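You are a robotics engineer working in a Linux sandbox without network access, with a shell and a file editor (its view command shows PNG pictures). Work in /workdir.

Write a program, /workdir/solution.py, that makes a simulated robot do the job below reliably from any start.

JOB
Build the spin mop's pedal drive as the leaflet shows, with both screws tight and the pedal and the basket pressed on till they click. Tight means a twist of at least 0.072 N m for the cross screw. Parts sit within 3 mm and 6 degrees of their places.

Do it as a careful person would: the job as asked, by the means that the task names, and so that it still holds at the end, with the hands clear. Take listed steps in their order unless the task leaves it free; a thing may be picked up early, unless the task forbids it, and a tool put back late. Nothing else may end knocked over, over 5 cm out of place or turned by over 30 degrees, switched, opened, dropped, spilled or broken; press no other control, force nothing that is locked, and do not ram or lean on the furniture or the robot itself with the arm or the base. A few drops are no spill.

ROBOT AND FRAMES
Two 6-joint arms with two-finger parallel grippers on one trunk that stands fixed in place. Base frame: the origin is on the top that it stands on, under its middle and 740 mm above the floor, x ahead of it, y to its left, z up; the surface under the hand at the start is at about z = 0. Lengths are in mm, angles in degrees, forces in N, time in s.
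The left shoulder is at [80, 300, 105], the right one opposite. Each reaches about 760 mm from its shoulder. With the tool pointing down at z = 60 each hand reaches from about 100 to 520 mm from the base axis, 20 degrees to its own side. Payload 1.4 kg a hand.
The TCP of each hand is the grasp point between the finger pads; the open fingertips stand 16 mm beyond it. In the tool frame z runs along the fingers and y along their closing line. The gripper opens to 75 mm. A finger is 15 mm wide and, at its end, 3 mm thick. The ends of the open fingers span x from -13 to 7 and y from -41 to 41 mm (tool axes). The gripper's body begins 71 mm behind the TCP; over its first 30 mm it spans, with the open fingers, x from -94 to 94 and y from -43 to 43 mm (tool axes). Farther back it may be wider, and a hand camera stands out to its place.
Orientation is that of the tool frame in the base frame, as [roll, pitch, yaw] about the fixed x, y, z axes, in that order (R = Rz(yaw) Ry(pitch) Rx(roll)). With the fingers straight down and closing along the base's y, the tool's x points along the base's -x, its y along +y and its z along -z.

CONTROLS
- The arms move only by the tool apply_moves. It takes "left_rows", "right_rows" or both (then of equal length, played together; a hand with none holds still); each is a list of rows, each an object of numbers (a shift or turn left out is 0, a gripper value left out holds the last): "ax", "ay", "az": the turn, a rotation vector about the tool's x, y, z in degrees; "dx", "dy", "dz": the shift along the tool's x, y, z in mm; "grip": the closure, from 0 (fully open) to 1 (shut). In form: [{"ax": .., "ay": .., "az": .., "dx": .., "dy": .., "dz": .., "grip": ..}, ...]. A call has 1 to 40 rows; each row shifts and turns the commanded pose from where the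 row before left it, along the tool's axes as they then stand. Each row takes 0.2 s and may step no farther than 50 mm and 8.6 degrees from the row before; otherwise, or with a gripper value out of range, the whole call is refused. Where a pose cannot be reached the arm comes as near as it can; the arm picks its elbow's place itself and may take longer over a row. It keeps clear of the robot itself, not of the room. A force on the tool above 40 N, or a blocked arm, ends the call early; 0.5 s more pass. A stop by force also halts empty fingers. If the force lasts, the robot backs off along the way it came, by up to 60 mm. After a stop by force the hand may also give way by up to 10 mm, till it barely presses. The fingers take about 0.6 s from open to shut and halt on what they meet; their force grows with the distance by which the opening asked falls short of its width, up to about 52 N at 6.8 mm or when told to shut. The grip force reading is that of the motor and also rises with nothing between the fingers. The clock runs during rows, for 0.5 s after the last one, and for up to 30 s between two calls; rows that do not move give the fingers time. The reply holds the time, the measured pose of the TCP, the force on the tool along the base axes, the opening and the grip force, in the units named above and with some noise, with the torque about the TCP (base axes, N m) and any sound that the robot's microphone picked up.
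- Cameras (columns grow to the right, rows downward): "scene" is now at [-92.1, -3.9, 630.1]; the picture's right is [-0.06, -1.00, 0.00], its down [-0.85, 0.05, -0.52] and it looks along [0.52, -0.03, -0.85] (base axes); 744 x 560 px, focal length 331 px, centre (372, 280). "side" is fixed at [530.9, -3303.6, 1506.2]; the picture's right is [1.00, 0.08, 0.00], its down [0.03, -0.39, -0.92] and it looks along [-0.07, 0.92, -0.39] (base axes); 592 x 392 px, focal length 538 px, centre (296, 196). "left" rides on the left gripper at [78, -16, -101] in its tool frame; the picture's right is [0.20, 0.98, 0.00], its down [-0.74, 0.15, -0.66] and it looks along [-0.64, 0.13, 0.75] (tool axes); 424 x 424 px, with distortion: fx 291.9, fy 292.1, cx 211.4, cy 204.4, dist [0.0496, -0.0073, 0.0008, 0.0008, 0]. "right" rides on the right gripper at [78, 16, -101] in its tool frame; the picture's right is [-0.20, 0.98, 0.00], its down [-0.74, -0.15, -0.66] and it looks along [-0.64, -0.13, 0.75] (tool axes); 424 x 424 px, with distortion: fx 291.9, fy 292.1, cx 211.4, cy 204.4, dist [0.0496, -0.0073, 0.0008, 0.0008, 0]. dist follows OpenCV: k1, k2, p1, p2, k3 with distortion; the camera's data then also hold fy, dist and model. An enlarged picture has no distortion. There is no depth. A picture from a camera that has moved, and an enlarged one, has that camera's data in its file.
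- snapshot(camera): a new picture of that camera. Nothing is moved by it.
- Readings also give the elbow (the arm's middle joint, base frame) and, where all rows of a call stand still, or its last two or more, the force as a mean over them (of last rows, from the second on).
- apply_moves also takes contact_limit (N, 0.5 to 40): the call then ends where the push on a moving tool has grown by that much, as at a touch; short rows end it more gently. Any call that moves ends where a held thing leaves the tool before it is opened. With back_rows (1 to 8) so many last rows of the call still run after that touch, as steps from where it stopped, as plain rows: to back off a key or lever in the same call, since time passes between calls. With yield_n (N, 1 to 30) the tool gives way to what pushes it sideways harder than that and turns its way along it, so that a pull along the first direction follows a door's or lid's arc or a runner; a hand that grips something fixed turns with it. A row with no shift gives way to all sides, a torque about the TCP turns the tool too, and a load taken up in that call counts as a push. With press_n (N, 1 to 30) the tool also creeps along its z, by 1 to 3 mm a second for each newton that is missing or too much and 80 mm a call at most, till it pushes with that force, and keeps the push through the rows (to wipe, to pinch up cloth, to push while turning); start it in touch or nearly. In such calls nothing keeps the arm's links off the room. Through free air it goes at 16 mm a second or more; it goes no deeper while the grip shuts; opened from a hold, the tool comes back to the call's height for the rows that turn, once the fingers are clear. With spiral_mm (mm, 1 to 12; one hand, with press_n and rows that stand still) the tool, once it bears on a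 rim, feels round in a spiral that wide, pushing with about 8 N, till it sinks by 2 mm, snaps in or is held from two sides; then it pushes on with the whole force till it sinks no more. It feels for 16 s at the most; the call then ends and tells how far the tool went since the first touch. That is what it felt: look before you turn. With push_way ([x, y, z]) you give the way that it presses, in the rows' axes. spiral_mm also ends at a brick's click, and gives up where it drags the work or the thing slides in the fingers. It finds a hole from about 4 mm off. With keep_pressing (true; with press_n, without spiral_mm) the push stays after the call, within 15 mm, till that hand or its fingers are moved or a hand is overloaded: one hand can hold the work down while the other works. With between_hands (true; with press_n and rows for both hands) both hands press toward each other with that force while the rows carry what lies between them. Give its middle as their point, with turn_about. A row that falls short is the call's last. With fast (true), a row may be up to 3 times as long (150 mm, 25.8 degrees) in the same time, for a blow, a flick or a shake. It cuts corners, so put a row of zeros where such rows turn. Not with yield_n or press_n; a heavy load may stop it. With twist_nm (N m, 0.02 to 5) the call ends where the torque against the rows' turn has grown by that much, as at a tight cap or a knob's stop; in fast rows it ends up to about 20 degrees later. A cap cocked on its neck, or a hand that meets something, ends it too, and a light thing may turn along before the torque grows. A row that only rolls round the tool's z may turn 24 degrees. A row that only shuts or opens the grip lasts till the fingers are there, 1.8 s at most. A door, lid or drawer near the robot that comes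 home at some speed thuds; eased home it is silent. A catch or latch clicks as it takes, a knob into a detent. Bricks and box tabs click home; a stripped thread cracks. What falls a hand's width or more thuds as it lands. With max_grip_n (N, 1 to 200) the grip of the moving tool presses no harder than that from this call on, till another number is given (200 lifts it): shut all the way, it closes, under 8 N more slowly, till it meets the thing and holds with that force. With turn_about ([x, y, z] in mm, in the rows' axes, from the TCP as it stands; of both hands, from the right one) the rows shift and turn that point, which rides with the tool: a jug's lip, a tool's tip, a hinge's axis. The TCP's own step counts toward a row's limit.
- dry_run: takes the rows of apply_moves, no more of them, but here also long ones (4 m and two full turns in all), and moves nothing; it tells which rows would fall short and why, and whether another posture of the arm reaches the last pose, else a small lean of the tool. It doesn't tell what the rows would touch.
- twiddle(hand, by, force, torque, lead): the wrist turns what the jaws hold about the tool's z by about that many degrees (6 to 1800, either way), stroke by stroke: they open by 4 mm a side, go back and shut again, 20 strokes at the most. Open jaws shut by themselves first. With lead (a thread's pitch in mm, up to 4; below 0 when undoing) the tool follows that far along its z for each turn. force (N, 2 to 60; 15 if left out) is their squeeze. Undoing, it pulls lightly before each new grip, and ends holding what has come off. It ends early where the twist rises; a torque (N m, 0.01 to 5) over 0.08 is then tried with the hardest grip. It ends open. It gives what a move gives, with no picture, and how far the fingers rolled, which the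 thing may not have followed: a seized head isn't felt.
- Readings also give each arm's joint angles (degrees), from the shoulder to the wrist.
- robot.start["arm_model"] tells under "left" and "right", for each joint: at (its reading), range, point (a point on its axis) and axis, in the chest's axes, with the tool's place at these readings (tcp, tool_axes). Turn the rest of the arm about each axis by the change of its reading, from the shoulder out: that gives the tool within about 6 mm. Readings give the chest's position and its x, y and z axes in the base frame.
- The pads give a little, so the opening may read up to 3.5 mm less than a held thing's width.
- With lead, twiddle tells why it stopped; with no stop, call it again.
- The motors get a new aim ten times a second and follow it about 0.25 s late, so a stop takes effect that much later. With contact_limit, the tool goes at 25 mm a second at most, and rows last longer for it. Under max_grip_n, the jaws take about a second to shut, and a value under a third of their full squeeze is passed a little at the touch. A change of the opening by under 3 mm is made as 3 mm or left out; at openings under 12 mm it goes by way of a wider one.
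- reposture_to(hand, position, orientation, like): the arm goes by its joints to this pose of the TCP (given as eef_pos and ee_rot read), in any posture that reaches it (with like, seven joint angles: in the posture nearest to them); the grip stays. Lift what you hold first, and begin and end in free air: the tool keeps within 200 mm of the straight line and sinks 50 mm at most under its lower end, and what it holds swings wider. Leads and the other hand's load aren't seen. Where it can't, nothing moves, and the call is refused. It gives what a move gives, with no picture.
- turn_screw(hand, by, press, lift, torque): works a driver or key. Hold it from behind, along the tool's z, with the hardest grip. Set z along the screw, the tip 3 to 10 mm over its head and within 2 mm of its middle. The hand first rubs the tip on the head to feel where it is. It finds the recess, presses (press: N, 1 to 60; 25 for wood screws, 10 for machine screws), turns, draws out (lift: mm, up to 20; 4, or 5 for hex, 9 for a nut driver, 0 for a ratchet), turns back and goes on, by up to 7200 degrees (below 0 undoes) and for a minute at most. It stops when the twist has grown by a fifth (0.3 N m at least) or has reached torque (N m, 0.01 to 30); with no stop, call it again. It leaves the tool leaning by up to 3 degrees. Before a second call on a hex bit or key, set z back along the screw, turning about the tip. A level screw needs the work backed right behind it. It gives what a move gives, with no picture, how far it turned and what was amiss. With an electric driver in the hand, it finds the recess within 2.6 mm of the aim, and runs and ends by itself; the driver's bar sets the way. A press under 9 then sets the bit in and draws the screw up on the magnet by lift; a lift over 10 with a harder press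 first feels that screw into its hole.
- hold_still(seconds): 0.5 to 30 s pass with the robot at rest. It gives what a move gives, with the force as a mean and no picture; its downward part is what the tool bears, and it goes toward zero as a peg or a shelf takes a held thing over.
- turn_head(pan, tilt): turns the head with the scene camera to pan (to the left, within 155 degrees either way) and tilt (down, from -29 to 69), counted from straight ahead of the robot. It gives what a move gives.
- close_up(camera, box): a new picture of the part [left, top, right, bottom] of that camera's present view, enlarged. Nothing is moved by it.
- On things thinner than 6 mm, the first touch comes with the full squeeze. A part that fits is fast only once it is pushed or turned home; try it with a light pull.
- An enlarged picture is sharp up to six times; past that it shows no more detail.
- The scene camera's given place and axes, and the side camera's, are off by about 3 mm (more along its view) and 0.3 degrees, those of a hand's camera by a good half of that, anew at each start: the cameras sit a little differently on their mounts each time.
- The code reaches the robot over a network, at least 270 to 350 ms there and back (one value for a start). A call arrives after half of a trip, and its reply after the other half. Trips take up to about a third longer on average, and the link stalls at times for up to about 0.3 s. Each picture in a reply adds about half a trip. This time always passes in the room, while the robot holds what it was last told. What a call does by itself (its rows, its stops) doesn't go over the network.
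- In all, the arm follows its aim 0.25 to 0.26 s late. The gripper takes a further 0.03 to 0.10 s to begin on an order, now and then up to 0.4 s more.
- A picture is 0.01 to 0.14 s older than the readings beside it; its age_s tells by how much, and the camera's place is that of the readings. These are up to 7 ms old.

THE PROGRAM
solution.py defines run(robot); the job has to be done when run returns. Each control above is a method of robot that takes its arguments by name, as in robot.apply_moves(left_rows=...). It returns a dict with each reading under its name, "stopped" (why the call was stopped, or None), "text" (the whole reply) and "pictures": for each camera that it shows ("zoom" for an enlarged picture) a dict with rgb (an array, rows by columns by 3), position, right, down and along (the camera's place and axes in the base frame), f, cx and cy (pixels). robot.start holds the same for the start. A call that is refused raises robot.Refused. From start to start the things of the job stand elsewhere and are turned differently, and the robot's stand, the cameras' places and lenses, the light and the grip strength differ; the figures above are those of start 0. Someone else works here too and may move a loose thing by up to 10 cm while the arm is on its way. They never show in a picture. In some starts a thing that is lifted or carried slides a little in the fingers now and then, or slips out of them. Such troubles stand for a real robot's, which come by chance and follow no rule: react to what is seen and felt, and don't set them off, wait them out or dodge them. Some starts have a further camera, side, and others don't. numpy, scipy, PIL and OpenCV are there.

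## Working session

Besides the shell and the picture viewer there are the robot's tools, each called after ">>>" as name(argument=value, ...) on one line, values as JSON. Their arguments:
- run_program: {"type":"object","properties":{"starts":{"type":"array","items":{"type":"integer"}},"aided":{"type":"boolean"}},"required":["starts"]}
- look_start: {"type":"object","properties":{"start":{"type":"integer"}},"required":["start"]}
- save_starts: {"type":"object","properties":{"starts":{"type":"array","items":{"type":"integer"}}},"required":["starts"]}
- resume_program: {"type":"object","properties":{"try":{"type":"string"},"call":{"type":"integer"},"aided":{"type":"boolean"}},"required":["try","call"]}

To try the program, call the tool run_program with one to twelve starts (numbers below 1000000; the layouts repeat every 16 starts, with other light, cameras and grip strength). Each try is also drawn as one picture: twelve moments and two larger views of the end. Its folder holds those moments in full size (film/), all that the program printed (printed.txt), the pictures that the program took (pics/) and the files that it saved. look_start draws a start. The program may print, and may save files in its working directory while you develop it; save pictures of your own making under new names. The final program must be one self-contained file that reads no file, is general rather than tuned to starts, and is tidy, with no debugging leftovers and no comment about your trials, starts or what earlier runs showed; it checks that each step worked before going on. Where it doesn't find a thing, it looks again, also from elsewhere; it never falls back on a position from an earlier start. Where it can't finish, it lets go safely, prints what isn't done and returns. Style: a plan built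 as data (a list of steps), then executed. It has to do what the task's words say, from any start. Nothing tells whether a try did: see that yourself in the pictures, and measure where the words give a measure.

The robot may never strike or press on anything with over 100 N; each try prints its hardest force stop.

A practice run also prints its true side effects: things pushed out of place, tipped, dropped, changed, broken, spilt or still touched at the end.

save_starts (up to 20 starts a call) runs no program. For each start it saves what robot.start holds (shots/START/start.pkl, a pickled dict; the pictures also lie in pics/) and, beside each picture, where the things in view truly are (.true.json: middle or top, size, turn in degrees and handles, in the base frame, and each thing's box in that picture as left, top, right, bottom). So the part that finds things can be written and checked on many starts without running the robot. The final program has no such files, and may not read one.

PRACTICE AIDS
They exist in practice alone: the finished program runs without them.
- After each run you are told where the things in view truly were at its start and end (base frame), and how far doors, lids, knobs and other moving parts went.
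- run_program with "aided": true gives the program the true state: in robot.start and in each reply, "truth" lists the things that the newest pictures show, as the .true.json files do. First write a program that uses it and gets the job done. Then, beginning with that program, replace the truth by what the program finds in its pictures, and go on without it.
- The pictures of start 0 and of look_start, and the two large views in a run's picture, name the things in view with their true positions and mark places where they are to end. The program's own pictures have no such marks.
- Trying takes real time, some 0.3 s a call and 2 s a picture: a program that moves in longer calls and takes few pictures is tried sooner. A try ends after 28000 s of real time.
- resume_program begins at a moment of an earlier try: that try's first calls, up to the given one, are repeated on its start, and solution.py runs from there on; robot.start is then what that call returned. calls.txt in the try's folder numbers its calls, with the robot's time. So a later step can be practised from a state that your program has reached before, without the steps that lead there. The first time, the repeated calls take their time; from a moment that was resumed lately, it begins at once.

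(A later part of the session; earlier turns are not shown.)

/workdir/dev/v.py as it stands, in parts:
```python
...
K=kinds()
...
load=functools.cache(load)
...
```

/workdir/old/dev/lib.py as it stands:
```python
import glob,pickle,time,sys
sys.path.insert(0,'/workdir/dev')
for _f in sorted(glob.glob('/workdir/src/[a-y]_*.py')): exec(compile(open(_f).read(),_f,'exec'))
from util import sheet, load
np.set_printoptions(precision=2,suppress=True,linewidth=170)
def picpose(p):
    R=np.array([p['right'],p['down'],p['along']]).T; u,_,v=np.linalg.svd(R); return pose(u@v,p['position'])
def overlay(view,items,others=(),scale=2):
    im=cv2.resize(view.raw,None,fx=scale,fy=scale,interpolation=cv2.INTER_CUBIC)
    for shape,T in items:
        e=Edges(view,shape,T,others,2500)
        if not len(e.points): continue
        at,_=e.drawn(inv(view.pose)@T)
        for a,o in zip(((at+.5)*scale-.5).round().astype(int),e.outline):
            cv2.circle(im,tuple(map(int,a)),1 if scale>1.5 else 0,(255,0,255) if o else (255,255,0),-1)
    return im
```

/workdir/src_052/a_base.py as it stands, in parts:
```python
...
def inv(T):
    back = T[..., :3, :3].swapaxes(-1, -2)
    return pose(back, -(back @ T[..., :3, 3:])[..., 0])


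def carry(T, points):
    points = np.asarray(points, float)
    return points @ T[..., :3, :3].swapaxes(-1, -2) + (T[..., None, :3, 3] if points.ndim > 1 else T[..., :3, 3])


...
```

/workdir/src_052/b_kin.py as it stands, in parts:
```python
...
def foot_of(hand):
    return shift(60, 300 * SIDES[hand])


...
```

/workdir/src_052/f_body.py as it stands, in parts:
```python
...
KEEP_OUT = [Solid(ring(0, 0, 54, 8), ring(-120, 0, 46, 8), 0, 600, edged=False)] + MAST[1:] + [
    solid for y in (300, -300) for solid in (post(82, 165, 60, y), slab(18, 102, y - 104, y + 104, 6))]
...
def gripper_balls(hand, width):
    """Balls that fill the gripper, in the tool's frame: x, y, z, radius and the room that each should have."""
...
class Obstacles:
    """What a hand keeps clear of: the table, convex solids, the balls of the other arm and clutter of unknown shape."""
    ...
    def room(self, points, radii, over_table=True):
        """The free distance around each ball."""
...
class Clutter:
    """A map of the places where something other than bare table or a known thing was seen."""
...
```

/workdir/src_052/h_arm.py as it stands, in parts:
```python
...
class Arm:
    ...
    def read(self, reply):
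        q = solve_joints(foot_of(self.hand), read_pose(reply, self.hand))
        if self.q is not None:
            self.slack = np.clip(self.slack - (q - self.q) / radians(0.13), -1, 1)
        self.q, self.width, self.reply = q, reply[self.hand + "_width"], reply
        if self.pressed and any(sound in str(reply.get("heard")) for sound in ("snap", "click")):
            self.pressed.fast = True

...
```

View /workdir/pics/a.png

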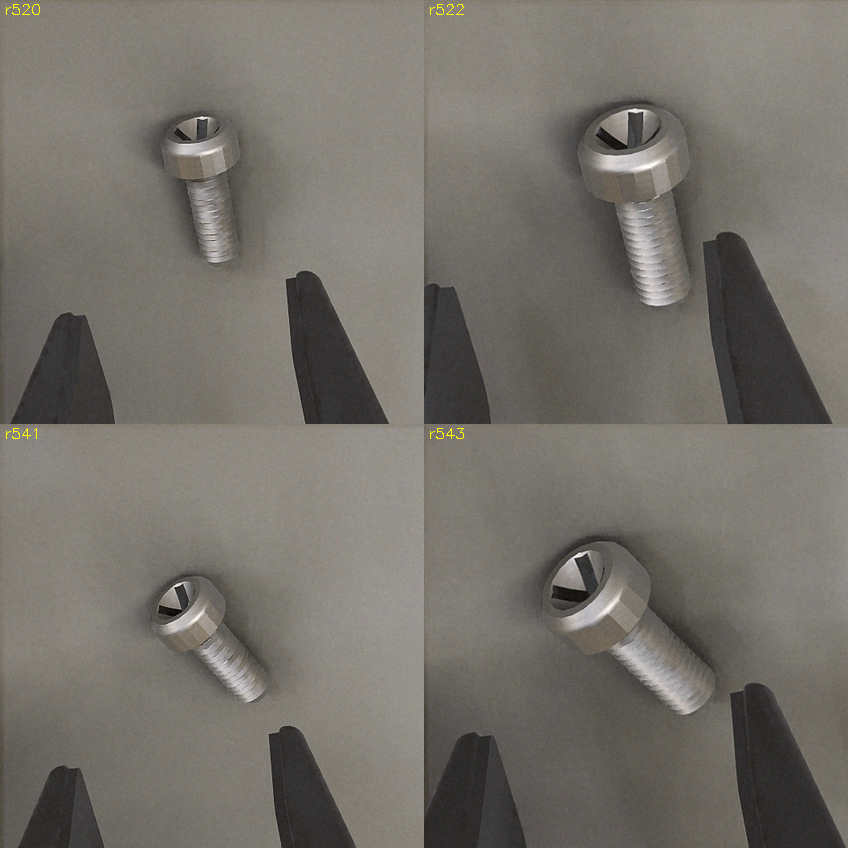

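```bash
cd /workdir/dev && cat > t100.py <<'E'
from v import *
def check(run,n):
    L=load(run); n_,name,k,r=[c for c in L['calls'] if c[0]==n][0]; h=k['hand']; T=k['tool']; w=r[h+'_width']
    F=[F for F in L['fits'] if F['n']<n][-1]
    balls=gripper_balls(h,w); P=carry(T,balls[:,:3]); out=[]
    for nm,S,X_ in [(nm,K[nm.rstrip(' 12')].blocks,X_) for nm,X_ in F['others']+[(F['name'],F['found'])]]+[('body',KEEP_OUT,np.eye(4))]:
        d=Obstacles([(S,X_)],((),()),Clutter()).room(P,balls[:,3],False); i=d.argmin()
        if d[i]<25: out.append('%s %.1f ball %s at %s'%(nm,d[i],balls[i].round(0),P[i].round(0)))
    print(run,n,'tool x',T[:3,0],'y',T[:3,1],'z',T[:3,2],'F',r[h+'_contact_force'],'M',r[h+'_wrist_torque']); print('   '+'\n   '.join(out))
for a in sys.argv[1:]:
    run,ns=a.split(':')
    for n in ns.split(','): check(run,int(n))
E
python t100.py 049_start62:526,528,550 048_start35:797,973 048_start34:1000; python - <<'E'
import sys; sys.path.insert(0,'/workdir/dev')
from v import *
L=load('049_start62')
print([c[3]['text'] for c in L['calls'] if c[0]==528][0][:1500])
E
```

```text
049_start62 526 tool x [-0.85 -0.51  0.13] y [-0.51  0.86 -0.  ] z [-0.11 -0.07 -0.99] F [-1.3, -1.2, 0.2] M [0.03, -0.01, 0.02]
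   basket 20.6 ball [-78.  36. -85.  17.   8.] at [ 304. -186.  100.]
   body 22.0 ball [  78.   16. -101.   20.    8.] at [ 183. -282.  136.]
049_start62 528 tool x [-0.85 -0.51  0.15] y [-0.51  0.86  0.  ] z [-0.13 -0.08 -0.99] F [-2.7, -1.7, 6.5] M [0.46, -0.56, -0.02]
   basket 15.7 ball [-78. -36. -85.  17.   8.] at [ 341. -248.   95.]
   body 22.5 ball [  78.   16. -101.   20.    8.] at [ 184. -282.  134.]
049_start62 550 tool x [-0.99 -0.11  0.02] y [-0.11  0.99 -0.  ] z [-0.02 -0.01 -1.  ] F [-0.6, 0.3, 5.0] M [0.03, -0.06, 0.0]
   basket 18.2 ball [-78.  36. -85.  17.   8.] at [ 315. -220.   97.]
   body 12.8 ball [  78.   16. -101.   20.    8.] at [ 163. -257.  117.]
048_start35 797 tool x [-0.61 -0.71  0.34] y [-0.76  0.65 -0.01] z [-0.21 -0.26 -0.94] F [0.1, 0.1, 5.4] M [0.06, -0.13, 0.01]
   screw 1 -1.5 ball [  1. -11.  14.   2.   2.] at [  77. -174.    6.]
   body 18.1 ball [  5. -11.  14.   2.   2.] at [  75. -176.    8.]
048_start35 973 tool x [-0.22 -0.76  0.61] y [-0.96  0.28 -0.  ] z [-0.17 -0.59 -0.79] F [-0.3, 0.8, 3.3] M [0.1, -0.02, -0.01]
   screw 1 2.9 ball [ 1. 11. 14.  2.  2.] at [  60. -179.    6.]
   body 5.9 ball [  5. -11.  14.   2.   2.] at [  81. -189.    8.]
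048_start34 1000 tool x [0.86 0.49 0.16] y [ 0.49 -0.87 -0.01] z [ 0.13  0.09 -0.99] F [0.9, 2.9, 3.1] M [-0.07, 0.05, 0.02]
   screwdriver 13.8 ball [  5. -11.  14.   2.   2.] at [160. -57.   1.]
t: 780.0
left_eef_pos: [259.0, 301.9, 202.9]
left_ee_rot: [179.5, 34.7, -179.8]
left_contact_force: [0.6, -2.5, 1.2]
left_wrist_torque: [0.0, -0.04, 0.03]
left_width: 19.2
left_grip_force: 0.1
left_joint angles: [-0.1, -35.0, 0.0, 114.4, 65.9, 90.6, 0.1]
left_elbow: [-70.9, 299.9, 321.1]
right_eef_pos: [245.0, -263.3, 26.7]
right_ee_rot: [178.9, -11.2, -145.1]
right_contact_force: [-2.7, -1.7, 6.5]
right_wrist_torque: [0.46, -0.56, -0.02]
right_width: 19.9
right_grip_force: 0.1
right_joint angles: [17.2, 6.4, 0.0, 124.1, 60.5, 92.3, -17.3]
right_elbow: [107.2, -285.1, 367.0]
right joints allow a turn about the tool's z of: [140.0, -100.0]
chest position: [0.1, -0.0, 104.9]
chest axes: [[1.0, 0.0, 0.0001], [0.0, 1.0, 0.0], [-0.0001, 0.0, 1.0]]
head pan, tilt: [17.2, 63.7]
```

```bash
cd /workdir/dev && grep -n "PAD_X\b.*=\|TIP.*=\|SCREW_LYING.*=\|SCREW_LENGTH.*=" ../src/*.py | head; grep -n "def screw_shape" -A8 ../src/d_parts.py; cat > t101.py <<'E'
from v import *
import re,os
for run in sorted(r for r in os.listdir('/workdir/runs') if r[:3] in('047','048','049','050','051')):
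    try: txt=open(f'/workdir/runs/{run}/log.txt').read()
    except: continue
    ns=[(int(m[1]),float(m[2])) for m in re.finditer(r'\[(\d+) \d+s\] closed ([\d.]+)',txt) if float(m[2])<9]
    if not ns: continue
    L=load(run); C={c[0]:c for c in L['calls']}
    for n,w in ns:
        B=[F for F in L['fits'] if F['n']<n][-1]
        if not B['name'].startswith('screw '): continue
        k=C[n][2]; T=k['tool']; S=B['found']; ax=S[:3,2]@T[:3,:3]
        A=[F for F in L['fits'] if n<F['n']<n+7 and F['held'] and F['name']==B['name']]
        head=lambda F,X:carry(inv(X)@F['found'],[0,0,15.5])
        r=norm(T[:2,3]-foot_of(k['hand'])[:2,3])
        print(run[1:3]+run[9:],n,'w',w,'r%.0f'%r,'xz%4.0f yz%3.0f'%(degrees(np.arcsin(T[2,0])),degrees(np.arcsin(T[2,1]))),'head%s skew%3.0f'%('+x' if S[:2,2]@T[:2,0]>0 else '-x',degrees(np.arcsin(ax[1]))),'before',head(B,T).round(1),'held',head(max(A,key=lambda F:F['merit'][0]),max(A,key=lambda F:F['merit'][0])['hand'][1]).round(1) if A else None)
    load.cache_clear()
E
timeout 250 python t101.py | sed -E 's/  +/ /g' | sort -k7,7n -t' '
```

```text
../src/d_parts.py:9:SCREW_SHANK, SCREW_LENGTH, SCREW_LYING, SPRING_ON_REST = 14.0, 18.0, radians(80), 11.6
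../src/d_parts.py:117:TIP, PAD_X = 16.0, 1.0
../src/d_parts.py:118:FINGERTIP = np.array([PAD_X, 0, TIP])
../src/d_parts.py:228:        "screw": Kind(screw_shape(), 2 * pi, [post(4.6, SCREW_LENGTH)], [head, askew, shank], shift(z=3.6) @ spin(SCREW_LYING, 1) @ shift(z=-9)),
../src/n_screw.py:50:        arm.settle(self.at_head(step, turned, 0), FINGERTIP, within=1.2)
../src/n_screw.py:82:            arm.follow(part + [arm.pushing(posture, FINGERTIP, 4.5 if free > 1 else 0.5) for posture in part], free=False)
82:def screw_shape():
83-    return Shape([cone(0, 0, 1.45, 2.45, 0, 0.8, 16), cone(0, 0, 2.45, 2.45, 0.8, SCREW_SHANK, 16),
84-                  cone(0, 0, 4.62, 4.62, SCREW_SHANK, 17, 20), cone(0, 0, 4.62, 3.73, 17, SCREW_LENGTH, 20)], None, 0.5,
85-                 hole(0, 0, SCREW_LENGTH, 2.96))
86-
87-
88-def block_shape():
89-    return Shape([box(-36, 36, -20, 20, 0, 3), box(-28, 28, -13, 13, 3, 11)], "wood", 1.2, hole(-15, 0, 11, 2.6) + hole(15, 0, 11, 2.6))
90-
4847 495 w 7.6 r200 xz -43 yz -0 head+x skew -4 before [ 3.7 -0.7 13.9] held [ 3.1 -0.4 13.4]
4842 716 w 7.8 r318 xz -42 yz 1 head+x skew 80 before [ 191.3 208.4 -156. ] held None
4846 548 w 8.3 r542 xz -42 yz 0 head-x skew 46 before [-216.7 -522.7 204.5] held [2.5 0.2 9.7]
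4847 451 w 7.6 r358 xz -42 yz -1 head+x skew -2 before [ 1.7 -0.1 14.5] held [ 1.1 -0.4 14.7]
4951 493 w 7.8 r374 xz -42 yz -0 head+x skew -1 before [ 0. -1.2 15.6] held [-0.1 -0.3 14.7]
4952 513 w 7.8 r399 xz -42 yz 1 head+x skew 0 before [ 2.7 0.1 14. ] held [ 1.2 0.1 14. ]
4960 543 w 7.8 r480 xz -42 yz -0 head+x skew 1 before [ 1.5 1. 13.6] held [ 0.6 0.6 14.1]
4963 543 w 7.7 r541 xz -42 yz -0 head+x skew 1 before [ 3.5 2.8 12.8] held [ 2.4 0.4 12.8]
4836 479 w 7.6 r399 xz -41 yz 0 head+x skew -0 before [ 0.1 -1. 15.6] held [-0.6 0. 14.9]
4842 356 w 0.0 r616 xz -41 yz 0 head-x skew 71 before [ 380.3 183.3 -274.6] held None
4952 560 w 7.8 r399 xz -41 yz 0 head+x skew -1 before [-0.2 -1.9 14.2] held [-0.4 -0.7 14.4]
4953 490 w 7.8 r513 xz -41 yz -0 head+x skew 1 before [ 1.4 -0. 13.8] held [ 1.1 -0.3 13.3]
4959 589 w 7.8 r537 xz -41 yz 0 head+x skew 1 before [ 1.7 -0.3 13.4] held [ 1.3 0.2 13.4]
4962 647 w 7.8 r544 xz -41 yz 0 head+x skew 1 before [ 1.1 0.3 13.9] held [ 0.1 0.3 13.8]
4842 387 w 0.0 r618 xz -40 yz -1 head-x skew 58 before [ 332.8 296.5 -239.8] held None
4961 549 w 8.0 r475 xz -40 yz -0 head-x skew -1 before [ 3.5 -0.1 9.6] held [4.4 0.3 9.3]
4963 493 w 7.7 r198 xz -34 yz -1 head+x skew -2 before [ 1.5 -1. 14.2] held [ 1.2 -0.4 14.8]
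4950 490 w 8.0 r439 xz -33 yz -0 head+x skew -1 before [ 1.7 0.6 12.6] held [ 1.5 -0.3 12.7]
4836 520 w 7.6 r350 xz -25 yz -0 head+x skew -0 before [-0.6 0.3 13.9] held [-1.2 0.1 13.9]
4835 113 w 5.0 r392 xz -16 yz 1 head-x skew-79 before [ 287.2 -178.2 -55.2] held None
4842 245 w 5.0 r495 xz -16 yz -1 head-x skew 36 before [222.5 243.3 -38.4] held None
5010 115 w 5.0 r443 xz -16 yz 1 head+x skew-57 before [-110.5 -287.6 57.3] held None
5110 114 w 5.0 r440 xz -16 yz -0 head-x skew-17 before [-49.5 62.4 41.8] held None
4846 118 w 4.8 r386 xz -15 yz 0 head-x skew-16 before [ 166.9 -535.7 -23.9] held None
4962 121 w 4.9 r387 xz -15 yz -0 head-x skew 64 before [-160.1 -40.1 70.7] held None
4842 756 w 7.8 r446 xz -10 yz -1 head+x skew 31 before [ 378.1 -185.4 -53.3] held [ 1.3 -0.2 9.3]
4952 478 w 7.8 r353 xz -9 yz 0 head+x skew -0 before [-0.4 0. 12.1] held [-1.2 0.1 11.5]
4959 530 w 7.8 r475 xz -9 yz -0 head+x skew 78 before [247.4 -1.1 -29.7] held [1.6 0. 8.3]
4959 123 w 4.8 r315 xz -7 yz 1 head+x skew 74 before [ 54.1 -49.3 19.4] held None
4951 454 w 7.8 r383 xz -1 yz 1 head+x skew 0 before [ 0.7 -0.5 11.3] held [-0. -0.4 11.4]
4950 526 w 8.0 r251 xz -0 yz 1 head-x skew 0 before [ 0.3 -2.1 8.8] held [1.1 0.1 8.1]
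4962 552 w 8.2 r183 xz 1 yz 0 head-x skew 62 before [-335.5 265.4 1.9] held None
4832 618 w 7.8 r155 xz 2 yz -2 head+x skew 1 before [-0.7 1.3 10.6] held [-1.1 -0.3 11.1]
4842 679 w 7.8 r181 xz 2 yz 2 head-x skew-18 before [-418.9 510. 12.9] held None
4948 447 w 7.8 r156 xz 2 yz -1 head+x skew -0 before [ 0.3 2.5 10.4] held [-0.7 -0.4 11.2]
4960 506 w 8.1 r215 xz 2 yz 0 head+x skew 24 before [-0.7 -0.5 11. ] held [-1.1 -0.6 10.7]
5010 456 w 7.8 r197 xz 2 yz -0 head+x skew -6 before [ -90.9 -380.9 8.6] held [-1.5 0.2 11.2]
4962 530 w 0.0 r187 xz 9 yz 0 head-x skew 38 before [-409.8 103. -45.2] held None
4959 438 w 7.3 r128 xz 12 yz-12 head+x skew 22 before [ 87.2 144.7 1.9] held None
4960 587 w 7.8 r415 xz 17 yz 0 head-x skew 3 before [ 1.7 -0.4 11.4] held [ 1.6 -0.2 11.5]
5110 289 w 7.8 r486 xz 17 yz -0 head-x skew 3 before [ 1.5 1.4 11.4] held [ 0.7 0.5 12.8]
4840 679 w 8.0 r214 xz 18 yz -0 head-x skew -0 before [ 1.8 -0.6 11.7] held [ 1.6 -0.2 11.1]
4953 442 w 7.8 r184 xz 18 yz -1 head-x skew 1 before [ 0.2 0.6 11.3] held [ 0.3 0.1 10.6]
4957 500 w 7.8 r262 xz 18 yz 0 head-x skew -2 before [ 1.5 -0.3 11.1] held [ 1.4 0.3 10.8]
4950 557 w 8.0 r208 xz 19 yz 1 head-x skew 0 before [ 0.9 -0.3 11.1] held [ 0.2 -0.1 10.7]
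4835 799 w 0.0 r137 xz 20 yz -1 head+x skew-24 before [ 8.7 -11.2 21.2] held None
4948 480 w 7.8 r301 xz 26 yz -0 head-x skew -1 before [-0.7 -0.7 13.2] held [ 1. -0.1 13. ]
4961 511 w 8.0 r193 xz 26 yz -0 head-x skew 0 before [-1.9 -0.4 18. ] held [ 1.1 0.2 12.1]
5010 489 w 7.8 r328 xz 26 yz -0 head-x skew 12 before [ 37.3 465.5 29.5] held [-3. 1.5 20.7]
518 202 w 8.0 r248 xz 26 yz -0 head+x skew 9 before [-367.2 11.7 -167.5] held [ 1.1 -0.3 13.2]
4840 643 w 8.0 r249 xz 27 yz -0 head-x skew -0 before [ 0. -1.3 13.1] held [ 0.9 -0.3 14.7]
4959 488 w 7.8 r239 xz 27 yz 1 head-x skew 11 before [ 12.9 -24.9 18.6] held None
5110 248 w 7.8 r185 xz 27 yz 0 head-x skew-41 before [-380.3 222.5 -182.6] held [ 1.3 0.2 13. ]
4951 612 w 7.8 r140 xz 28 yz 1 head-x skew -5 before [ 0.9 3.3 11.5] held [ 1. 0. 12.5]
4951 578 w 8.1 r137 xz 30 yz 0 head+x skew 26 before [-0.1 -1. 15. ] held [-3.7 -0.4 19.5]
4835 836 w 2.4 r128 xz 31 yz -1 head+x skew -4 before [ 0.5 -3. 18.5] held None
4962 583 w 7.4 r159 xz 33 yz 1 head+x skew 9 before [334.3 250.2 236.3] held None
4832 581 w 7.8 r225 xz 34 yz -1 head-x skew -0 before [-0.4 -0.3 13.8] held [ 0.2 -0.2 15.1]
4948 533 w 7.6 r225 xz 34 yz 1 head-x skew 2 before [ 1. -0.2 12.1] held [ 1.2 -0.1 12.5]
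4832 649 w 7.5 r193 xz 37 yz 1 head-x skew -3 before [-0.4 -1.6 13.9] held [ 0.4 -0.3 15.3]
4961 581 w 7.6 r185 xz 37 yz -1 head-x skew 1 before [ 1.3 1.7 13.8] held [ 1.4 -0. 13.5]
4835 975 w 2.4 r127 xz 38 yz -0 head+x skew 4 before [ 5.1 2.6 16.8] held None
4957 536 w 7.5 r337 xz 38 yz 0 head-x skew -1 before [-1.6 -0.5 14.3] held [-0.2 -0. 14.3]
4842 784 w 7.6 r215 xz 39 yz -1 head+x skew 45 before [111.6 19.5 104.1] held [-0.2 -0.1 13.6]
4835 937 w 2.2 r128 xz 41 yz 0 head+x skew 1 before [ 0.6 -0. 14.7] held None
```

```bash
cd /workdir; ls; wc -l src/*.py; diff -rq src src_052
```

```text
dev
k0.py
mont.py
old
pics
runs
shots
solution.py
src
src_041
src_042
src_043
src_043b
src_044
src_045
src_047
src_048
src_049
src_050
src_052
start0
   110 src/a_base.py
    61 src/b_kin.py
   148 src/c_shape.py
   231 src/d_parts.py
   310 src/e_see.py
    95 src/f_body.py
   103 src/g_model.py
   257 src/h_arm.py
   392 src/i_bench.py
   178 src/j_move.py
   127 src/k_hand.py
   172 src/l_hand.py
   374 src/m_job.py
   253 src/n_screw.py
    87 src/o_work.py
    32 src/y_plan.py
    11 src/z_run.py
  2941 total
Only in src_052: solution.txt
```

```bash
cd /workdir; cat src/i_bench.py
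```

```text
# ---------------------------------------------------------------- knowing where things are

@dataclass(eq=False)
class Thing:
    """'place' is its pose on the table, or in its parent (a thing or a hand) while it rides on that; None while it is not known.
    'home' is where it was first picked up, and 'tried' lists the holds that were tried on it since it was last laid down.
    'met' tells whether it was ever seen, 'misses' how often in a row the fingers have missed it, 'wound' how far it has been
    screwed in, and 'fast' whether it was heard or felt to go home."""
    name: str
    kind: Kind
    place: np.ndarray = None
    parent: object = None
    spot: int = None
    home: np.ndarray = None
    met: bool = False
    misses: int = 0
    wound: float = 0.0
    fast: bool = False
    tried: list = field(default_factory=list)

    @property
    def root(self):
        """The thing that bears it, or it itself."""
        return self.parent.root if isinstance(self.parent, Thing) else self

    @property
    def pose(self):
        return self.place if self.parent is None else self.parent.pose @ self.place

    @property
    def middle(self):
        return carry(self.pose, self.kind.shape.centre)

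    @property
    def askew(self):
        """Whether it has toppled, or leans or lies on something by mishap."""
        off = to_twist(inv(self.kind.resting(self.pose)) @ self.pose)
        return not self.parent and (norm(off[3:]) > radians(6) or norm(off[:3]) > 9)

    def turned(self, axis, most, step=2.0):
        """Its pose, and those turned about an axis through its middle by up to 'most' degrees either way."""
        angles = radians(np.arange(0, most + 0.1, step))
        turns = pose(Rotation.from_rotvec(np.outer(np.r_[angles, -angles[1:]], axis)).as_matrix())
        return pose(at=self.middle) @ turns @ pose(at=-self.middle) @ self.pose

    def put(self, place, parent=None):
        self.place, self.parent, self.spot = place, parent, None


def peaks(image, most, floor):
    """The rows and columns of an image's highest local maxima."""
    found = np.argwhere((image == cv2.dilate(image, np.ones((9, 9), np.uint8))) & (image > floor))
    return found[np.argsort(-image[tuple(found.T)])][:most]


def paint(mask, view, points):
    """Fills the outline that the points have in the view."""
    ahead = carry(inv(view.pose), points)
    ahead = ahead[ahead[:, 2] > 10]
    if len(ahead) > 2:
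        cv2.fillConvexPoly(mask, cv2.convexHull(view.pixel(ahead).clip(-2e4, 2e4).round().astype(np.int32)), 1)


def inside_of(found, shape):
    """The mask of what a fitted shape covers in its view."""
    mask = np.zeros(found.view.raw.shape[:2], np.uint8)
    paint(mask, found.view, carry(found.pose, shape.corners))
    return mask


class Bench:
    """The robot's arms and cameras, and what they have found out about the things on the table.
    A fit needs the merit GOOD to bear out a thing where it is expected, and SURE to find it elsewhere."""
    GOOD, SURE = 0.6, 0.72

    def __init__(self, robot):
        self.robot, self.model, self.clutter = robot, Calibration(robot.start), Clutter()
        self.arms = {hand: Arm(robot, hand, self.model) for hand in SIDES}
        self.lenses = {name: View(robot.start["pictures"][name], np.eye(4)) for name in ("scene", *SIDES)}
        table = kinds()
        self.things = {name: Thing(name, table[name.rstrip(" 12")]) for name in (
            "leaflet", "housing", "cover", "basket", "white gear", "yellow gear", "spindle", "bar", "pedal", "screwdriver",
            "block", "rest", "spring", "screw 1", "screw 2")}
        self.things["spring"].put(shift(z=SPRING_ON_REST), self.things["rest"])

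    def known(self, *but):
        return [thing for thing in self.things.values() if thing.place is not None and thing.root.place is not None and thing not in but]

    def other(self, arm):
        return next(other for other in self.arms.values() if other is not arm)

    def obstacles(self, arm, *but, planned=True):
        """What is in the way of an arm, with the other arm where it is planned to be or where it now is."""
        other = self.other(arm)
        frames = self.model.frames(other.hand, other.q[None] if not planned else FOLDED[None] if other.station is None else other.station)
        centres, radii = arm_balls(frames)
        balls = gripper_balls(other.hand, other.width)[-21:]
        centres = np.concatenate([centres, carry(frames[-1], np.r_[balls[:, :3], [[-8, 0, -10], [-30, 0, -45]]])], 1)
        placed = [(thing.kind.blocks, thing.pose) for thing in self.known(arm.load, *but)] + [(KEEP_OUT, np.eye(4))]
        return Obstacles(placed, (np.concatenate(centres), np.tile(np.r_[radii, balls[:, 3], 45, 55], len(centres))), self.clutter)

    # ------------------------------------------------------------ taking pictures

    def camera(self, name):
        arm = self.arms.get(name)
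        return self.model.camera(name, arm.q, arm.slack) if arm else self.model.camera(name)

    def viewed(self, name, picture):
        where = self.camera(name)
        clouds = [cloud for hand, arm in self.arms.items() if hand != name for cloud in arm_outlines(arm.frames, hand, arm.width)]
        clouds += [solid.corners for solid in MAST]
        return View(picture, where, self.lenses[name].white, [carry(inv(where), cloud) for cloud in clouds], name)

    def zoomed(self, name, corner, size):
        box = np.r_[corner, corner + size].round(2).tolist()
        return self.robot.close_up(camera=name, box=box)["pictures"]["zoom"]

    def picture(self, name, centre=None, radius=None):
        """A view of a ball around this centre, as near as the camera has it, or all that the camera sees."""
        lens = self.lenses[name]
        size, middle = lens.size.astype(float), lens.size / 2
        if centre is not None:
            lens.pose = self.camera(name)
            middle, reach = lens.ball(centre, radius)
            size *= np.clip(2 * reach / size.min(), 1 / 6, 1)
        return self.viewed(name, self.zoomed(name, np.clip(middle - size / 2, 0, lens.size - size), size))

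    def overview(self):
        """The scene camera's whole view, at twice the size."""
        half = self.lenses["scene"].size / 2
        tiles = [[self.zoomed("scene", half * [i, j], half) for i in (0, 1)] for j in (0, 1)]
        return self.viewed("scene", dict(tiles[0][0], rgb=np.vstack([np.hstack([t["rgb"] for t in row]) for row in tiles])))

    def hiding(self, view, thing, at):
        """The shapes that may stand between the camera and a thing near this point."""
        eye, others = view.pose[:3, 3], []
        way = unit(at - eye)
        for other in self.known(thing):
            along = (other.middle - eye) @ way
            aside = norm(other.middle - eye - along * way)
            if aside < other.kind.shape.radius + thing.kind.shape.radius and along < norm(at - eye) + 100:
                others.append((other.kind.shape, other.pose))
        arm = self.arms.get(view.camera)
        return others + ([(fingers(arm.width), arm.pose)] if arm else [])

    # ------------------------------------------------------------ looking at things whose place is roughly known

    def fitted(self, view, thing, starts, reach, spread):
        """The best fit of a thing near these poses. The spring's coil may be rolled any way, which its pose leaves out."""
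        shape, level = thing.kind.shape, not isinstance(thing.parent, Arm)
        others = self.hiding(view, thing, carry(starts[0], shape.centre))
        axes = thing.parent.pose[:3, :3] if thing.parent else np.eye(3)

        def bettered(best, T):
            alike = [locate(view, shape, T @ some, 7, spread, others, axes, level) for some in thing.kind.likenesses]
            return max([best, *alike], key=lambda f: f.merit + 0.01 * (f is best))

        found = locate(view, shape, starts, reach, spread, others, axes, level)
        found = bettered(found, found.pose)
        if thing.parent and found.merit < 0.8:
            found = reduce(bettered, starts, found)
            found = bettered(found, found.pose)
        return found.unrolled(starts[0][:3, 2]) if thing.name == "spring" else found

    def best_twin(self, thing, found):
        """The best of the fits that are whole teeth apart."""
        kind, others = thing.kind, self.hiding(found.view, thing, carry(found.pose, thing.kind.shape.centre))
        twins = [fit(found.view, kind.shape, found.pose @ spin(k * kind.period / kind.twins), doubt(0.3, 0.5), 0, others)
                 for k in range(1, kind.twins)]
        return max([found] + twins, key=lambda f: f.edges)

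    def note(self, thing, found):
        """Takes in a fit of a thing that rests on the table."""
        frame = levelled(found.pose @ inv(thing.kind.lie))
        moved = np.inf if thing.spot is None else np.abs(to_twist(inv(self.model.spot(thing.spot)) @ frame) * [1, 1, 0, 0, 0, 50]).max()
        if moved > self.error(found.view.camera):
            thing.spot = self.model.new_spot(frame, 20)
        covariance = found.covariance(thing.kind.shape)
        arm = self.arms.get(found.view.camera)
        q, slack = (arm.q, arm.slack) if arm else (np.zeros(6), np.zeros(6))
        thing.place = self.model.add(Sighting(found.view.camera, q, slack, found.local, covariance, thing.spot, thing.kind.lie))
        thing.met, found.view.pose = True, self.camera(found.view.camera)
        for other in self.known(thing):
            if other.spot is not None:
                other.place = self.model.spot(other.spot) @ other.kind.lie

    def error(self, camera):
        """How far off, in mm, a thing may seem to this camera, by how well it is calibrated."""
        postures = len({tuple(s.q.round(1)) for s in self.model.sightings if s.camera == camera})
        return 5 if camera == "scene" else (45, 22, 14, 10, 7)[min(postures, 4)]

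    def is_level(self, thing, found):
        """Whether a fit has the thing lying on the table, for all that the camera can tell."""
        off, error = to_twist(inv(thing.kind.resting(found.pose)) @ found.pose), self.error(found.view.camera)
        return off @ np.linalg.solve(found.covariance(thing.kind.shape) + np.diag(doubt(error / 3, error / 6) ** 2), off) < 30

    def sight(self, camera, thing, reach=8, view=None):
        """Looks at a thing where it should rest on the table. Tells whether it is there."""
        view = view or self.picture(camera, thing.middle, thing.kind.shape.radius + reach + 4)
        if thing.askew:
            return self.sight_askew(view, thing, thing.turned(thing.pose[:3, 2], 8, 4), reach, self.GOOD)
        spread = doubt(max(2, reach / 3), [0.12 * reach + 0.5] * 2 + [3])
        fits = [self.fitted(view, thing, thing.turned(UP, 0.25 * reach), reach, spread)]
        if fits[0].merit < 0.8:
            fits += [self.fitted(view, thing, [fits[0].pose], 2, spread), self.fitted(view, thing, thing.turned(UP, 12, 3), reach + 10, spread)]
        best = max(fits, key=lambda f: f.merit)
        if best.merit > self.GOOD and not self.is_level(thing, best):
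            fits += [self.fitted(view, thing, [thing.kind.resting(best.pose), thing.pose], reach, doubt([4, 4, 0.3], [0.1, 0.1, 3]))]
        found = max(fits, key=lambda f: (f.merit + 0.04 * (f is fits[0])) * self.is_level(thing, f))
        moved = norm(carry(found.pose, thing.kind.shape.centre) - thing.middle) > reach + 4
        there = found.merit > max(self.GOOD, moved * self.SURE) and self.is_level(thing, found)
        if there and found.share > 0.2:
            self.note(thing, found)
        fallen = thing.home is not None and best.merit > 0.8
        return there or fallen and self.sight_askew(view, thing, [best.pose], 2, 0.8)

    def sight_askew(self, view, thing, starts, reach, least):
        """Looks at a thing that may lie anyhow. Tells whether it is there."""
        found = self.fitted(view, thing, starts, reach, doubt(10, 8))
        found = self.fitted(view, thing, found.pose @ spin(radians([0, -5, 5, -10, 10])), 2, doubt(3, 4))
        if found.merit > least and found.share > 0.3:
            thing.put(thing.kind.unrolled(self.best_twin(thing, found).pose))
        return found.merit > least and found.share > 0.3

    def sight_rider(self, view, thing, starts, reach, spread):
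        """Looks at a thing that is held or lies on another one, and takes over its pose there. Tells whether it is there.
        A coil looks half right in many poses, so it has to fit better than the other things."""
        found = self.fitted(view, thing, starts, reach, spread)
        there = found.merit > self.GOOD + 0.09 * isinstance(thing.kind.shape, Wire)
        if there:
            starts = [*starts, *(starts[0] @ some[0] for some in thing.kind.likenesses)]
            shape, start = thing.kind.shape, min(starts, key=lambda T: norm(to_twist(inv(T) @ found.pose) * [1, 1, 1, 50, 50, 50]))
            prior = np.linalg.inv(stiffness_of(shape, start, spread, thing.parent.pose[:3, :3]))
            step = prior @ np.linalg.solve(prior + found.covariance(shape), to_twist(inv(start) @ found.pose))
            thing.place, thing.met = inv(thing.parent.pose) @ start @ from_twist(step), True
        return there

    def find_mount(self, arm):
        """Finds where the hand's camera sits, from how it sees the fingers."""
        view = self.picture(arm.hand, arm.pose[:3, 3], arm.width / 2 + 22)
        found = locate(view, fingers(arm.width), [arm.pose], 6, doubt(3, 0.1), level=False)
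        if found.outline > 0.3:
            eye = inv(found.local)[:3, 3]
            self.model.add_mount(arm.hand, eye + FINGERS_SEEM_NEARER * unit(eye))

    # ------------------------------------------------------------ searching

    def silhouettes(self, view, *but):
        mask = np.zeros(view.raw.shape[:2], np.uint8)
        for thing in self.known(*but):
            for block in thing.kind.blocks[:1 if thing.name == "leaflet" else None]:
                paint(mask, view, carry(thing.pose, block.corners))
        return cv2.dilate(mask, np.ones((2 * int(view.f / 130) + 1,) * 2, np.uint8))

    def find_leaflet(self, view):
        """Finds the leaflet by its three rows of four teal drawings, and then by its outline. Tells whether it was found."""
        lines = norm(np.dstack(slopes(blurred(view.rgb[..., 1], 1.0))), axis=2) > 0.04 * view.rgb[..., 1] + view.grain
        drawn = np.minimum(*(blurred(mask.astype(np.float32), view.f / 70) for mask in (view.tinted("teal") > 0.25, lines)))
        inside = [(x, 0, z) for x in (-150, -50, 50, 150) for z in (48, 135, 210)]
        outside = [(x, 0, z) for x in (-150, -50, 50, 150) for z in (0, 275)] + [(x, 0, z) for x in (-225, 225) for z in (48, 135, 210)]
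        x, y = (grid.ravel() for grid in np.mgrid[200:900:16, -700:700:16])
        yaws = np.arctan2(y, x) + np.arange(-1.6, 1.6, 0.1)[:, None] - pi / 2

        def scored(yaw):
            column, row = view.project(carry(flat(x, y, yaw) @ CARD, inside + outside)).clip(0, view.size - 1).astype(int).T
            return np.sqrt(drawn[row[:12], column[:12]]).mean(0) - drawn[row[12:], column[12:]].mean(0)

        leaflet, scores = self.things["leaflet"], np.array([scored(yaw) for yaw in yaws])
        for _ in range(20):
            i, j = np.unravel_index(np.argmax(scores), scores.shape)
            starts = flat(x[j], y[j], yaws[i, j] + radians([0, -3, 3, -6, 6]))
            found = self.fitted(view, leaflet, starts, 15, doubt([9, 9, 1], [0.3, 0.3, 3]))
            if found.merit > 0.55 and found.share > 0.4:
                leaflet.put(levelled(found.pose))
                return True
            scores[(np.hypot(x - x[j], y - y[j]) < 40) & (np.abs(yaws - yaws[i, j]) < 0.25)] = -1
        return False

    def table_top(self, view, grid, pixels):
        """Which points of a level grid the view shows on the table: within the hull of the grey ground before the wall."""
        seen = view.shows(pixels) & (cv2.transform(grid, inv(self.things["leaflet"].pose)[1:2]) < 100)
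        grey = cv2.erode((seen & (sample(view.strange, pixels) == 0)).astype(np.uint8), np.ones((5, 5)))
        _, labels, stats, _ = cv2.connectedComponentsWithStats(grey)
        hull, areas = np.zeros_like(grey), stats[:, cv2.CC_STAT_AREA] * (np.arange(len(stats)) > 0)
        if areas.any():
            cv2.fillConvexPoly(hull, cv2.convexHull(cv2.findNonZero((areas > 0.2 * areas.max())[labels].astype(np.uint8))), 1)
        return seen & (hull > 0)

    def candidates(self, view, thing, *beneath):
        """Places where the view shows a patch of about the thing's colour and size, on the table or on the things 'beneath'."""
        shape = thing.kind.shape
        cell = max(1.5, shape.radius / 12)
        grid = np.stack(np.broadcast_arrays(*np.ogrid[-120:900:cell, -800:800:cell], carry(thing.kind.lie, shape.centre)[2]), -1, dtype=np.float32)
        pixels = view.pixel(cv2.transform(grid, inv(view.pose)[:3])).astype(np.float32)
        usable = self.table_top(view, grid, pixels) & (sample(self.silhouettes(view, thing, *beneath), pixels) == 0)
        patch = sample(view.tinted(shape.colour) if shape.colour else view.speckle, pixels)
        if thing.name == "basket":
            patch = np.maximum(patch - 0.35, sample(view.speckle, pixels))
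        width = shape.radius / cell
        crowd = blurred(patch if shape.colour else np.maximum(patch, sample(view.strange, pixels)), 1.1 * width)
        lumps = blurred(patch * usable, 0.4 * width) - (0.8 if shape.colour else 1.5) * crowd
        return [grid[i, j] for i, j in peaks(lumps * usable, 6, 0.03)]

    def stands_out(self, found, thing):
        """How much more the fitted outline of a metal thing is marked inside than the free ground around it."""
        view, inside = found.view, inside_of(found, thing.kind.shape)
        apart = cv2.distanceTransform(1 - inside, cv2.DIST_L2, 3) * found.local[2, 3] / view.f
        around = (apart > 2.5) & (apart < 6) & (self.silhouettes(view, thing) == 0)
        marks = norm(np.dstack(slopes(blurred(view.rgb, 1.0))), axis=2) / (view.rgb.mean(2) + 0.1) > 0.04 + 2 * view.grain
        return marks[inside > 0].mean() - 3 * np.r_[(marks | (view.strange > 0))[around], True].mean()

    def search(self, view, thing):
        """Looks for a thing all over the view, and at the likely places closely. Tells whether it was found."""
        kind, metal = thing.kind, thing.kind.shape.colour is None
        turns = spin(np.linspace(0, kind.period, 25 if metal else int(kind.period / radians(5)) + 1, endpoint=False))
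        centre = carry(kind.lie, max(kind.shape.solids or [kind.shape], key=lambda bulk: bulk.radius).centre) * [1, 1, 0]
        for point in self.candidates(view, thing):
            rough = self.fitted(view.around(point, 1.9 * kind.shape.radius), thing, shift(*point[:2]) @ turns @ pose(at=-centre) @ kind.lie,
                                0.4 * kind.shape.radius, doubt([4, 4, 1], [0.4, 0.4, 4]))
            if rough.merit < (0.4 if metal else 0.55):
                continue
            middle = carry(rough.pose, kind.shape.centre)
            near = self.picture(view.camera, middle, 1.3 * kind.shape.radius + 10)
            starts = shift(*middle) @ (turns if metal else turns[:1]) @ shift(*-middle) @ rough.pose
            thing.put(rough.pose)
            found = self.fitted(near, thing, starts, 4, doubt([3, 3, 1.5], [0.6, 0.6, 4]))
            if found.share > 0.4 and found.merit > self.SURE and (not metal or found.merit + self.stands_out(found, thing) > 1.25):
                thing.put(found.pose)
                self.note(thing, self.best_twin(thing, found))
                return True
            thing.put(None)
        return False

    def search_askew(self, view, thing):
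        """Looks for a coloured thing that has fallen on another one or has toppled."""
        kind, shape, period = thing.kind, thing.kind.shape, thing.kind.period / thing.kind.twins
        heading, lean, yaw = np.array([(heading, lean, yaw) for lean in radians(kind.leans)
                                       for heading in np.linspace(0, 2 * pi, 2 + int(lean / 0.06))[1:]
                                       for yaw in np.arange(0, period, min(period / 2, radians(12)))]).T
        poses = pose(turn(2, heading) @ turn(0, lean) @ turn(2, yaw - heading) @ kind.lie[:3, :3]) @ pose(at=-shape.centre)
        heights = 10 - carry(poses, shape.corners)[..., 2:].min(1)
        unlike = [other for other in self.known() if other.kind.shape.colour != shape.colour and other.name != "leaflet"]
        for point in self.candidates(view, thing, *unlike)[:3]:
            near = self.picture(view.camera, point, 1.5 * shape.radius + 15)
            if self.sight_askew(near, thing, pose(at=near.on_level(near.project(point), heights)) @ poses, 0.4 * shape.radius, self.SURE):
                return

    def blemishes(self, view, host):
        """The pixels at which something unknown seems to lie on the flat top of a thing."""
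        x, y, z = DECKS[host.name]
        pixels = view.project(carry(host.pose, np.stack(np.broadcast_arrays(*np.ogrid[-x:x + 1, -y:y + 1], z), -1)))
        lower = [other for other in self.known() if carry(other.pose, other.kind.shape.corners)[:, 2].max() < host.pose[2, 3] + z]
        bare = (1 - view.tinted(host.kind.shape.colour)) * (self.silhouettes(view, host, self.things["leaflet"], *lower) == 0)
        return [pixels[i, j] for i, j in peaks(blurred(sample(bare, pixels) * view.shows(pixels), 4), 4, 0.25)]

    def search_on_things(self, view, thing):
        """Looks for a metal thing that lies or leans on another one."""
        kind, centred = thing.kind, pose(at=-thing.kind.shape.centre)
        leans = spin(-radians(kind.leans), int(thing.name != "spring"))
        poses = (spin(np.linspace(0, kind.period, 24, endpoint=False))[:, None] @ leans).reshape(-1, 4, 4) @ pose(kind.lie[:3, :3]) @ centred
        hosts = [host for host in self.known() if host.name in DECKS and not host.parent and view.is_near(host.middle)]
        for host, pixel in [(host, pixel) for host in hosts for pixel in self.blemishes(view, host)]:
            level = host.pose[2, 3] + DECKS[host.name][2] + carry(kind.lie, kind.shape.centre)[2] + 0.5
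            point = view.on_level(pixel, level)
            near = self.picture(view.camera, point, 30)
            fits = [self.fitted(near, thing, some, 0.6 * kind.shape.radius, doubt([3, 3, 1.5], 6)) for some in np.split(pose(at=point) @ poses, 6)]
            found = max(fits, key=lambda f: f.merit * (f.share > 0.7))
            like_host = cv2.mean(near.tinted(host.kind.shape.colour), inside_of(found, kind.shape))[0]
            say('on', host.name, found.merit, found.share, like_host)
            if found.merit > 0.65 and found.share > 0.7 and like_host < 0.58:
                middle = near.on_level(near.project(carry(found.pose, kind.shape.centre)), level)
                return thing.put(inv(host.pose) @ kind.unrolled(pose(found.pose[:3, :3], middle) @ centred), host)

    def has_gone(self, view, thing):
        """Whether the thing's place is in plain view, and it is not there."""
        shown = Edges(view, thing.kind.shape, thing.pose, self.hiding(view, thing, thing.middle)).share
        return view.is_near(thing.middle) and shown > 0.35 and not self.sight(view.camera, thing, 6)

    def survey(self, view):
        """Checks the loose things that the view should show, searches for the missing ones and maps the rest."""
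        if self.things["leaflet"].place is None and not self.find_leaflet(view):
            return
        loose = [thing for thing in self.things.values() if not thing.parent and thing.name != "leaflet"]
        for thing in loose:
            if thing.place is not None and self.has_gone(view, thing):
                thing.put(None)
        for thing in loose:
            if thing.place is None and not self.search(view, thing) and thing.met:
                (self.search_askew if thing.kind.shape.colour else self.search_on_things)(view, thing)
        self.clutter.update(view, view.strange, self.silhouettes(view))
```

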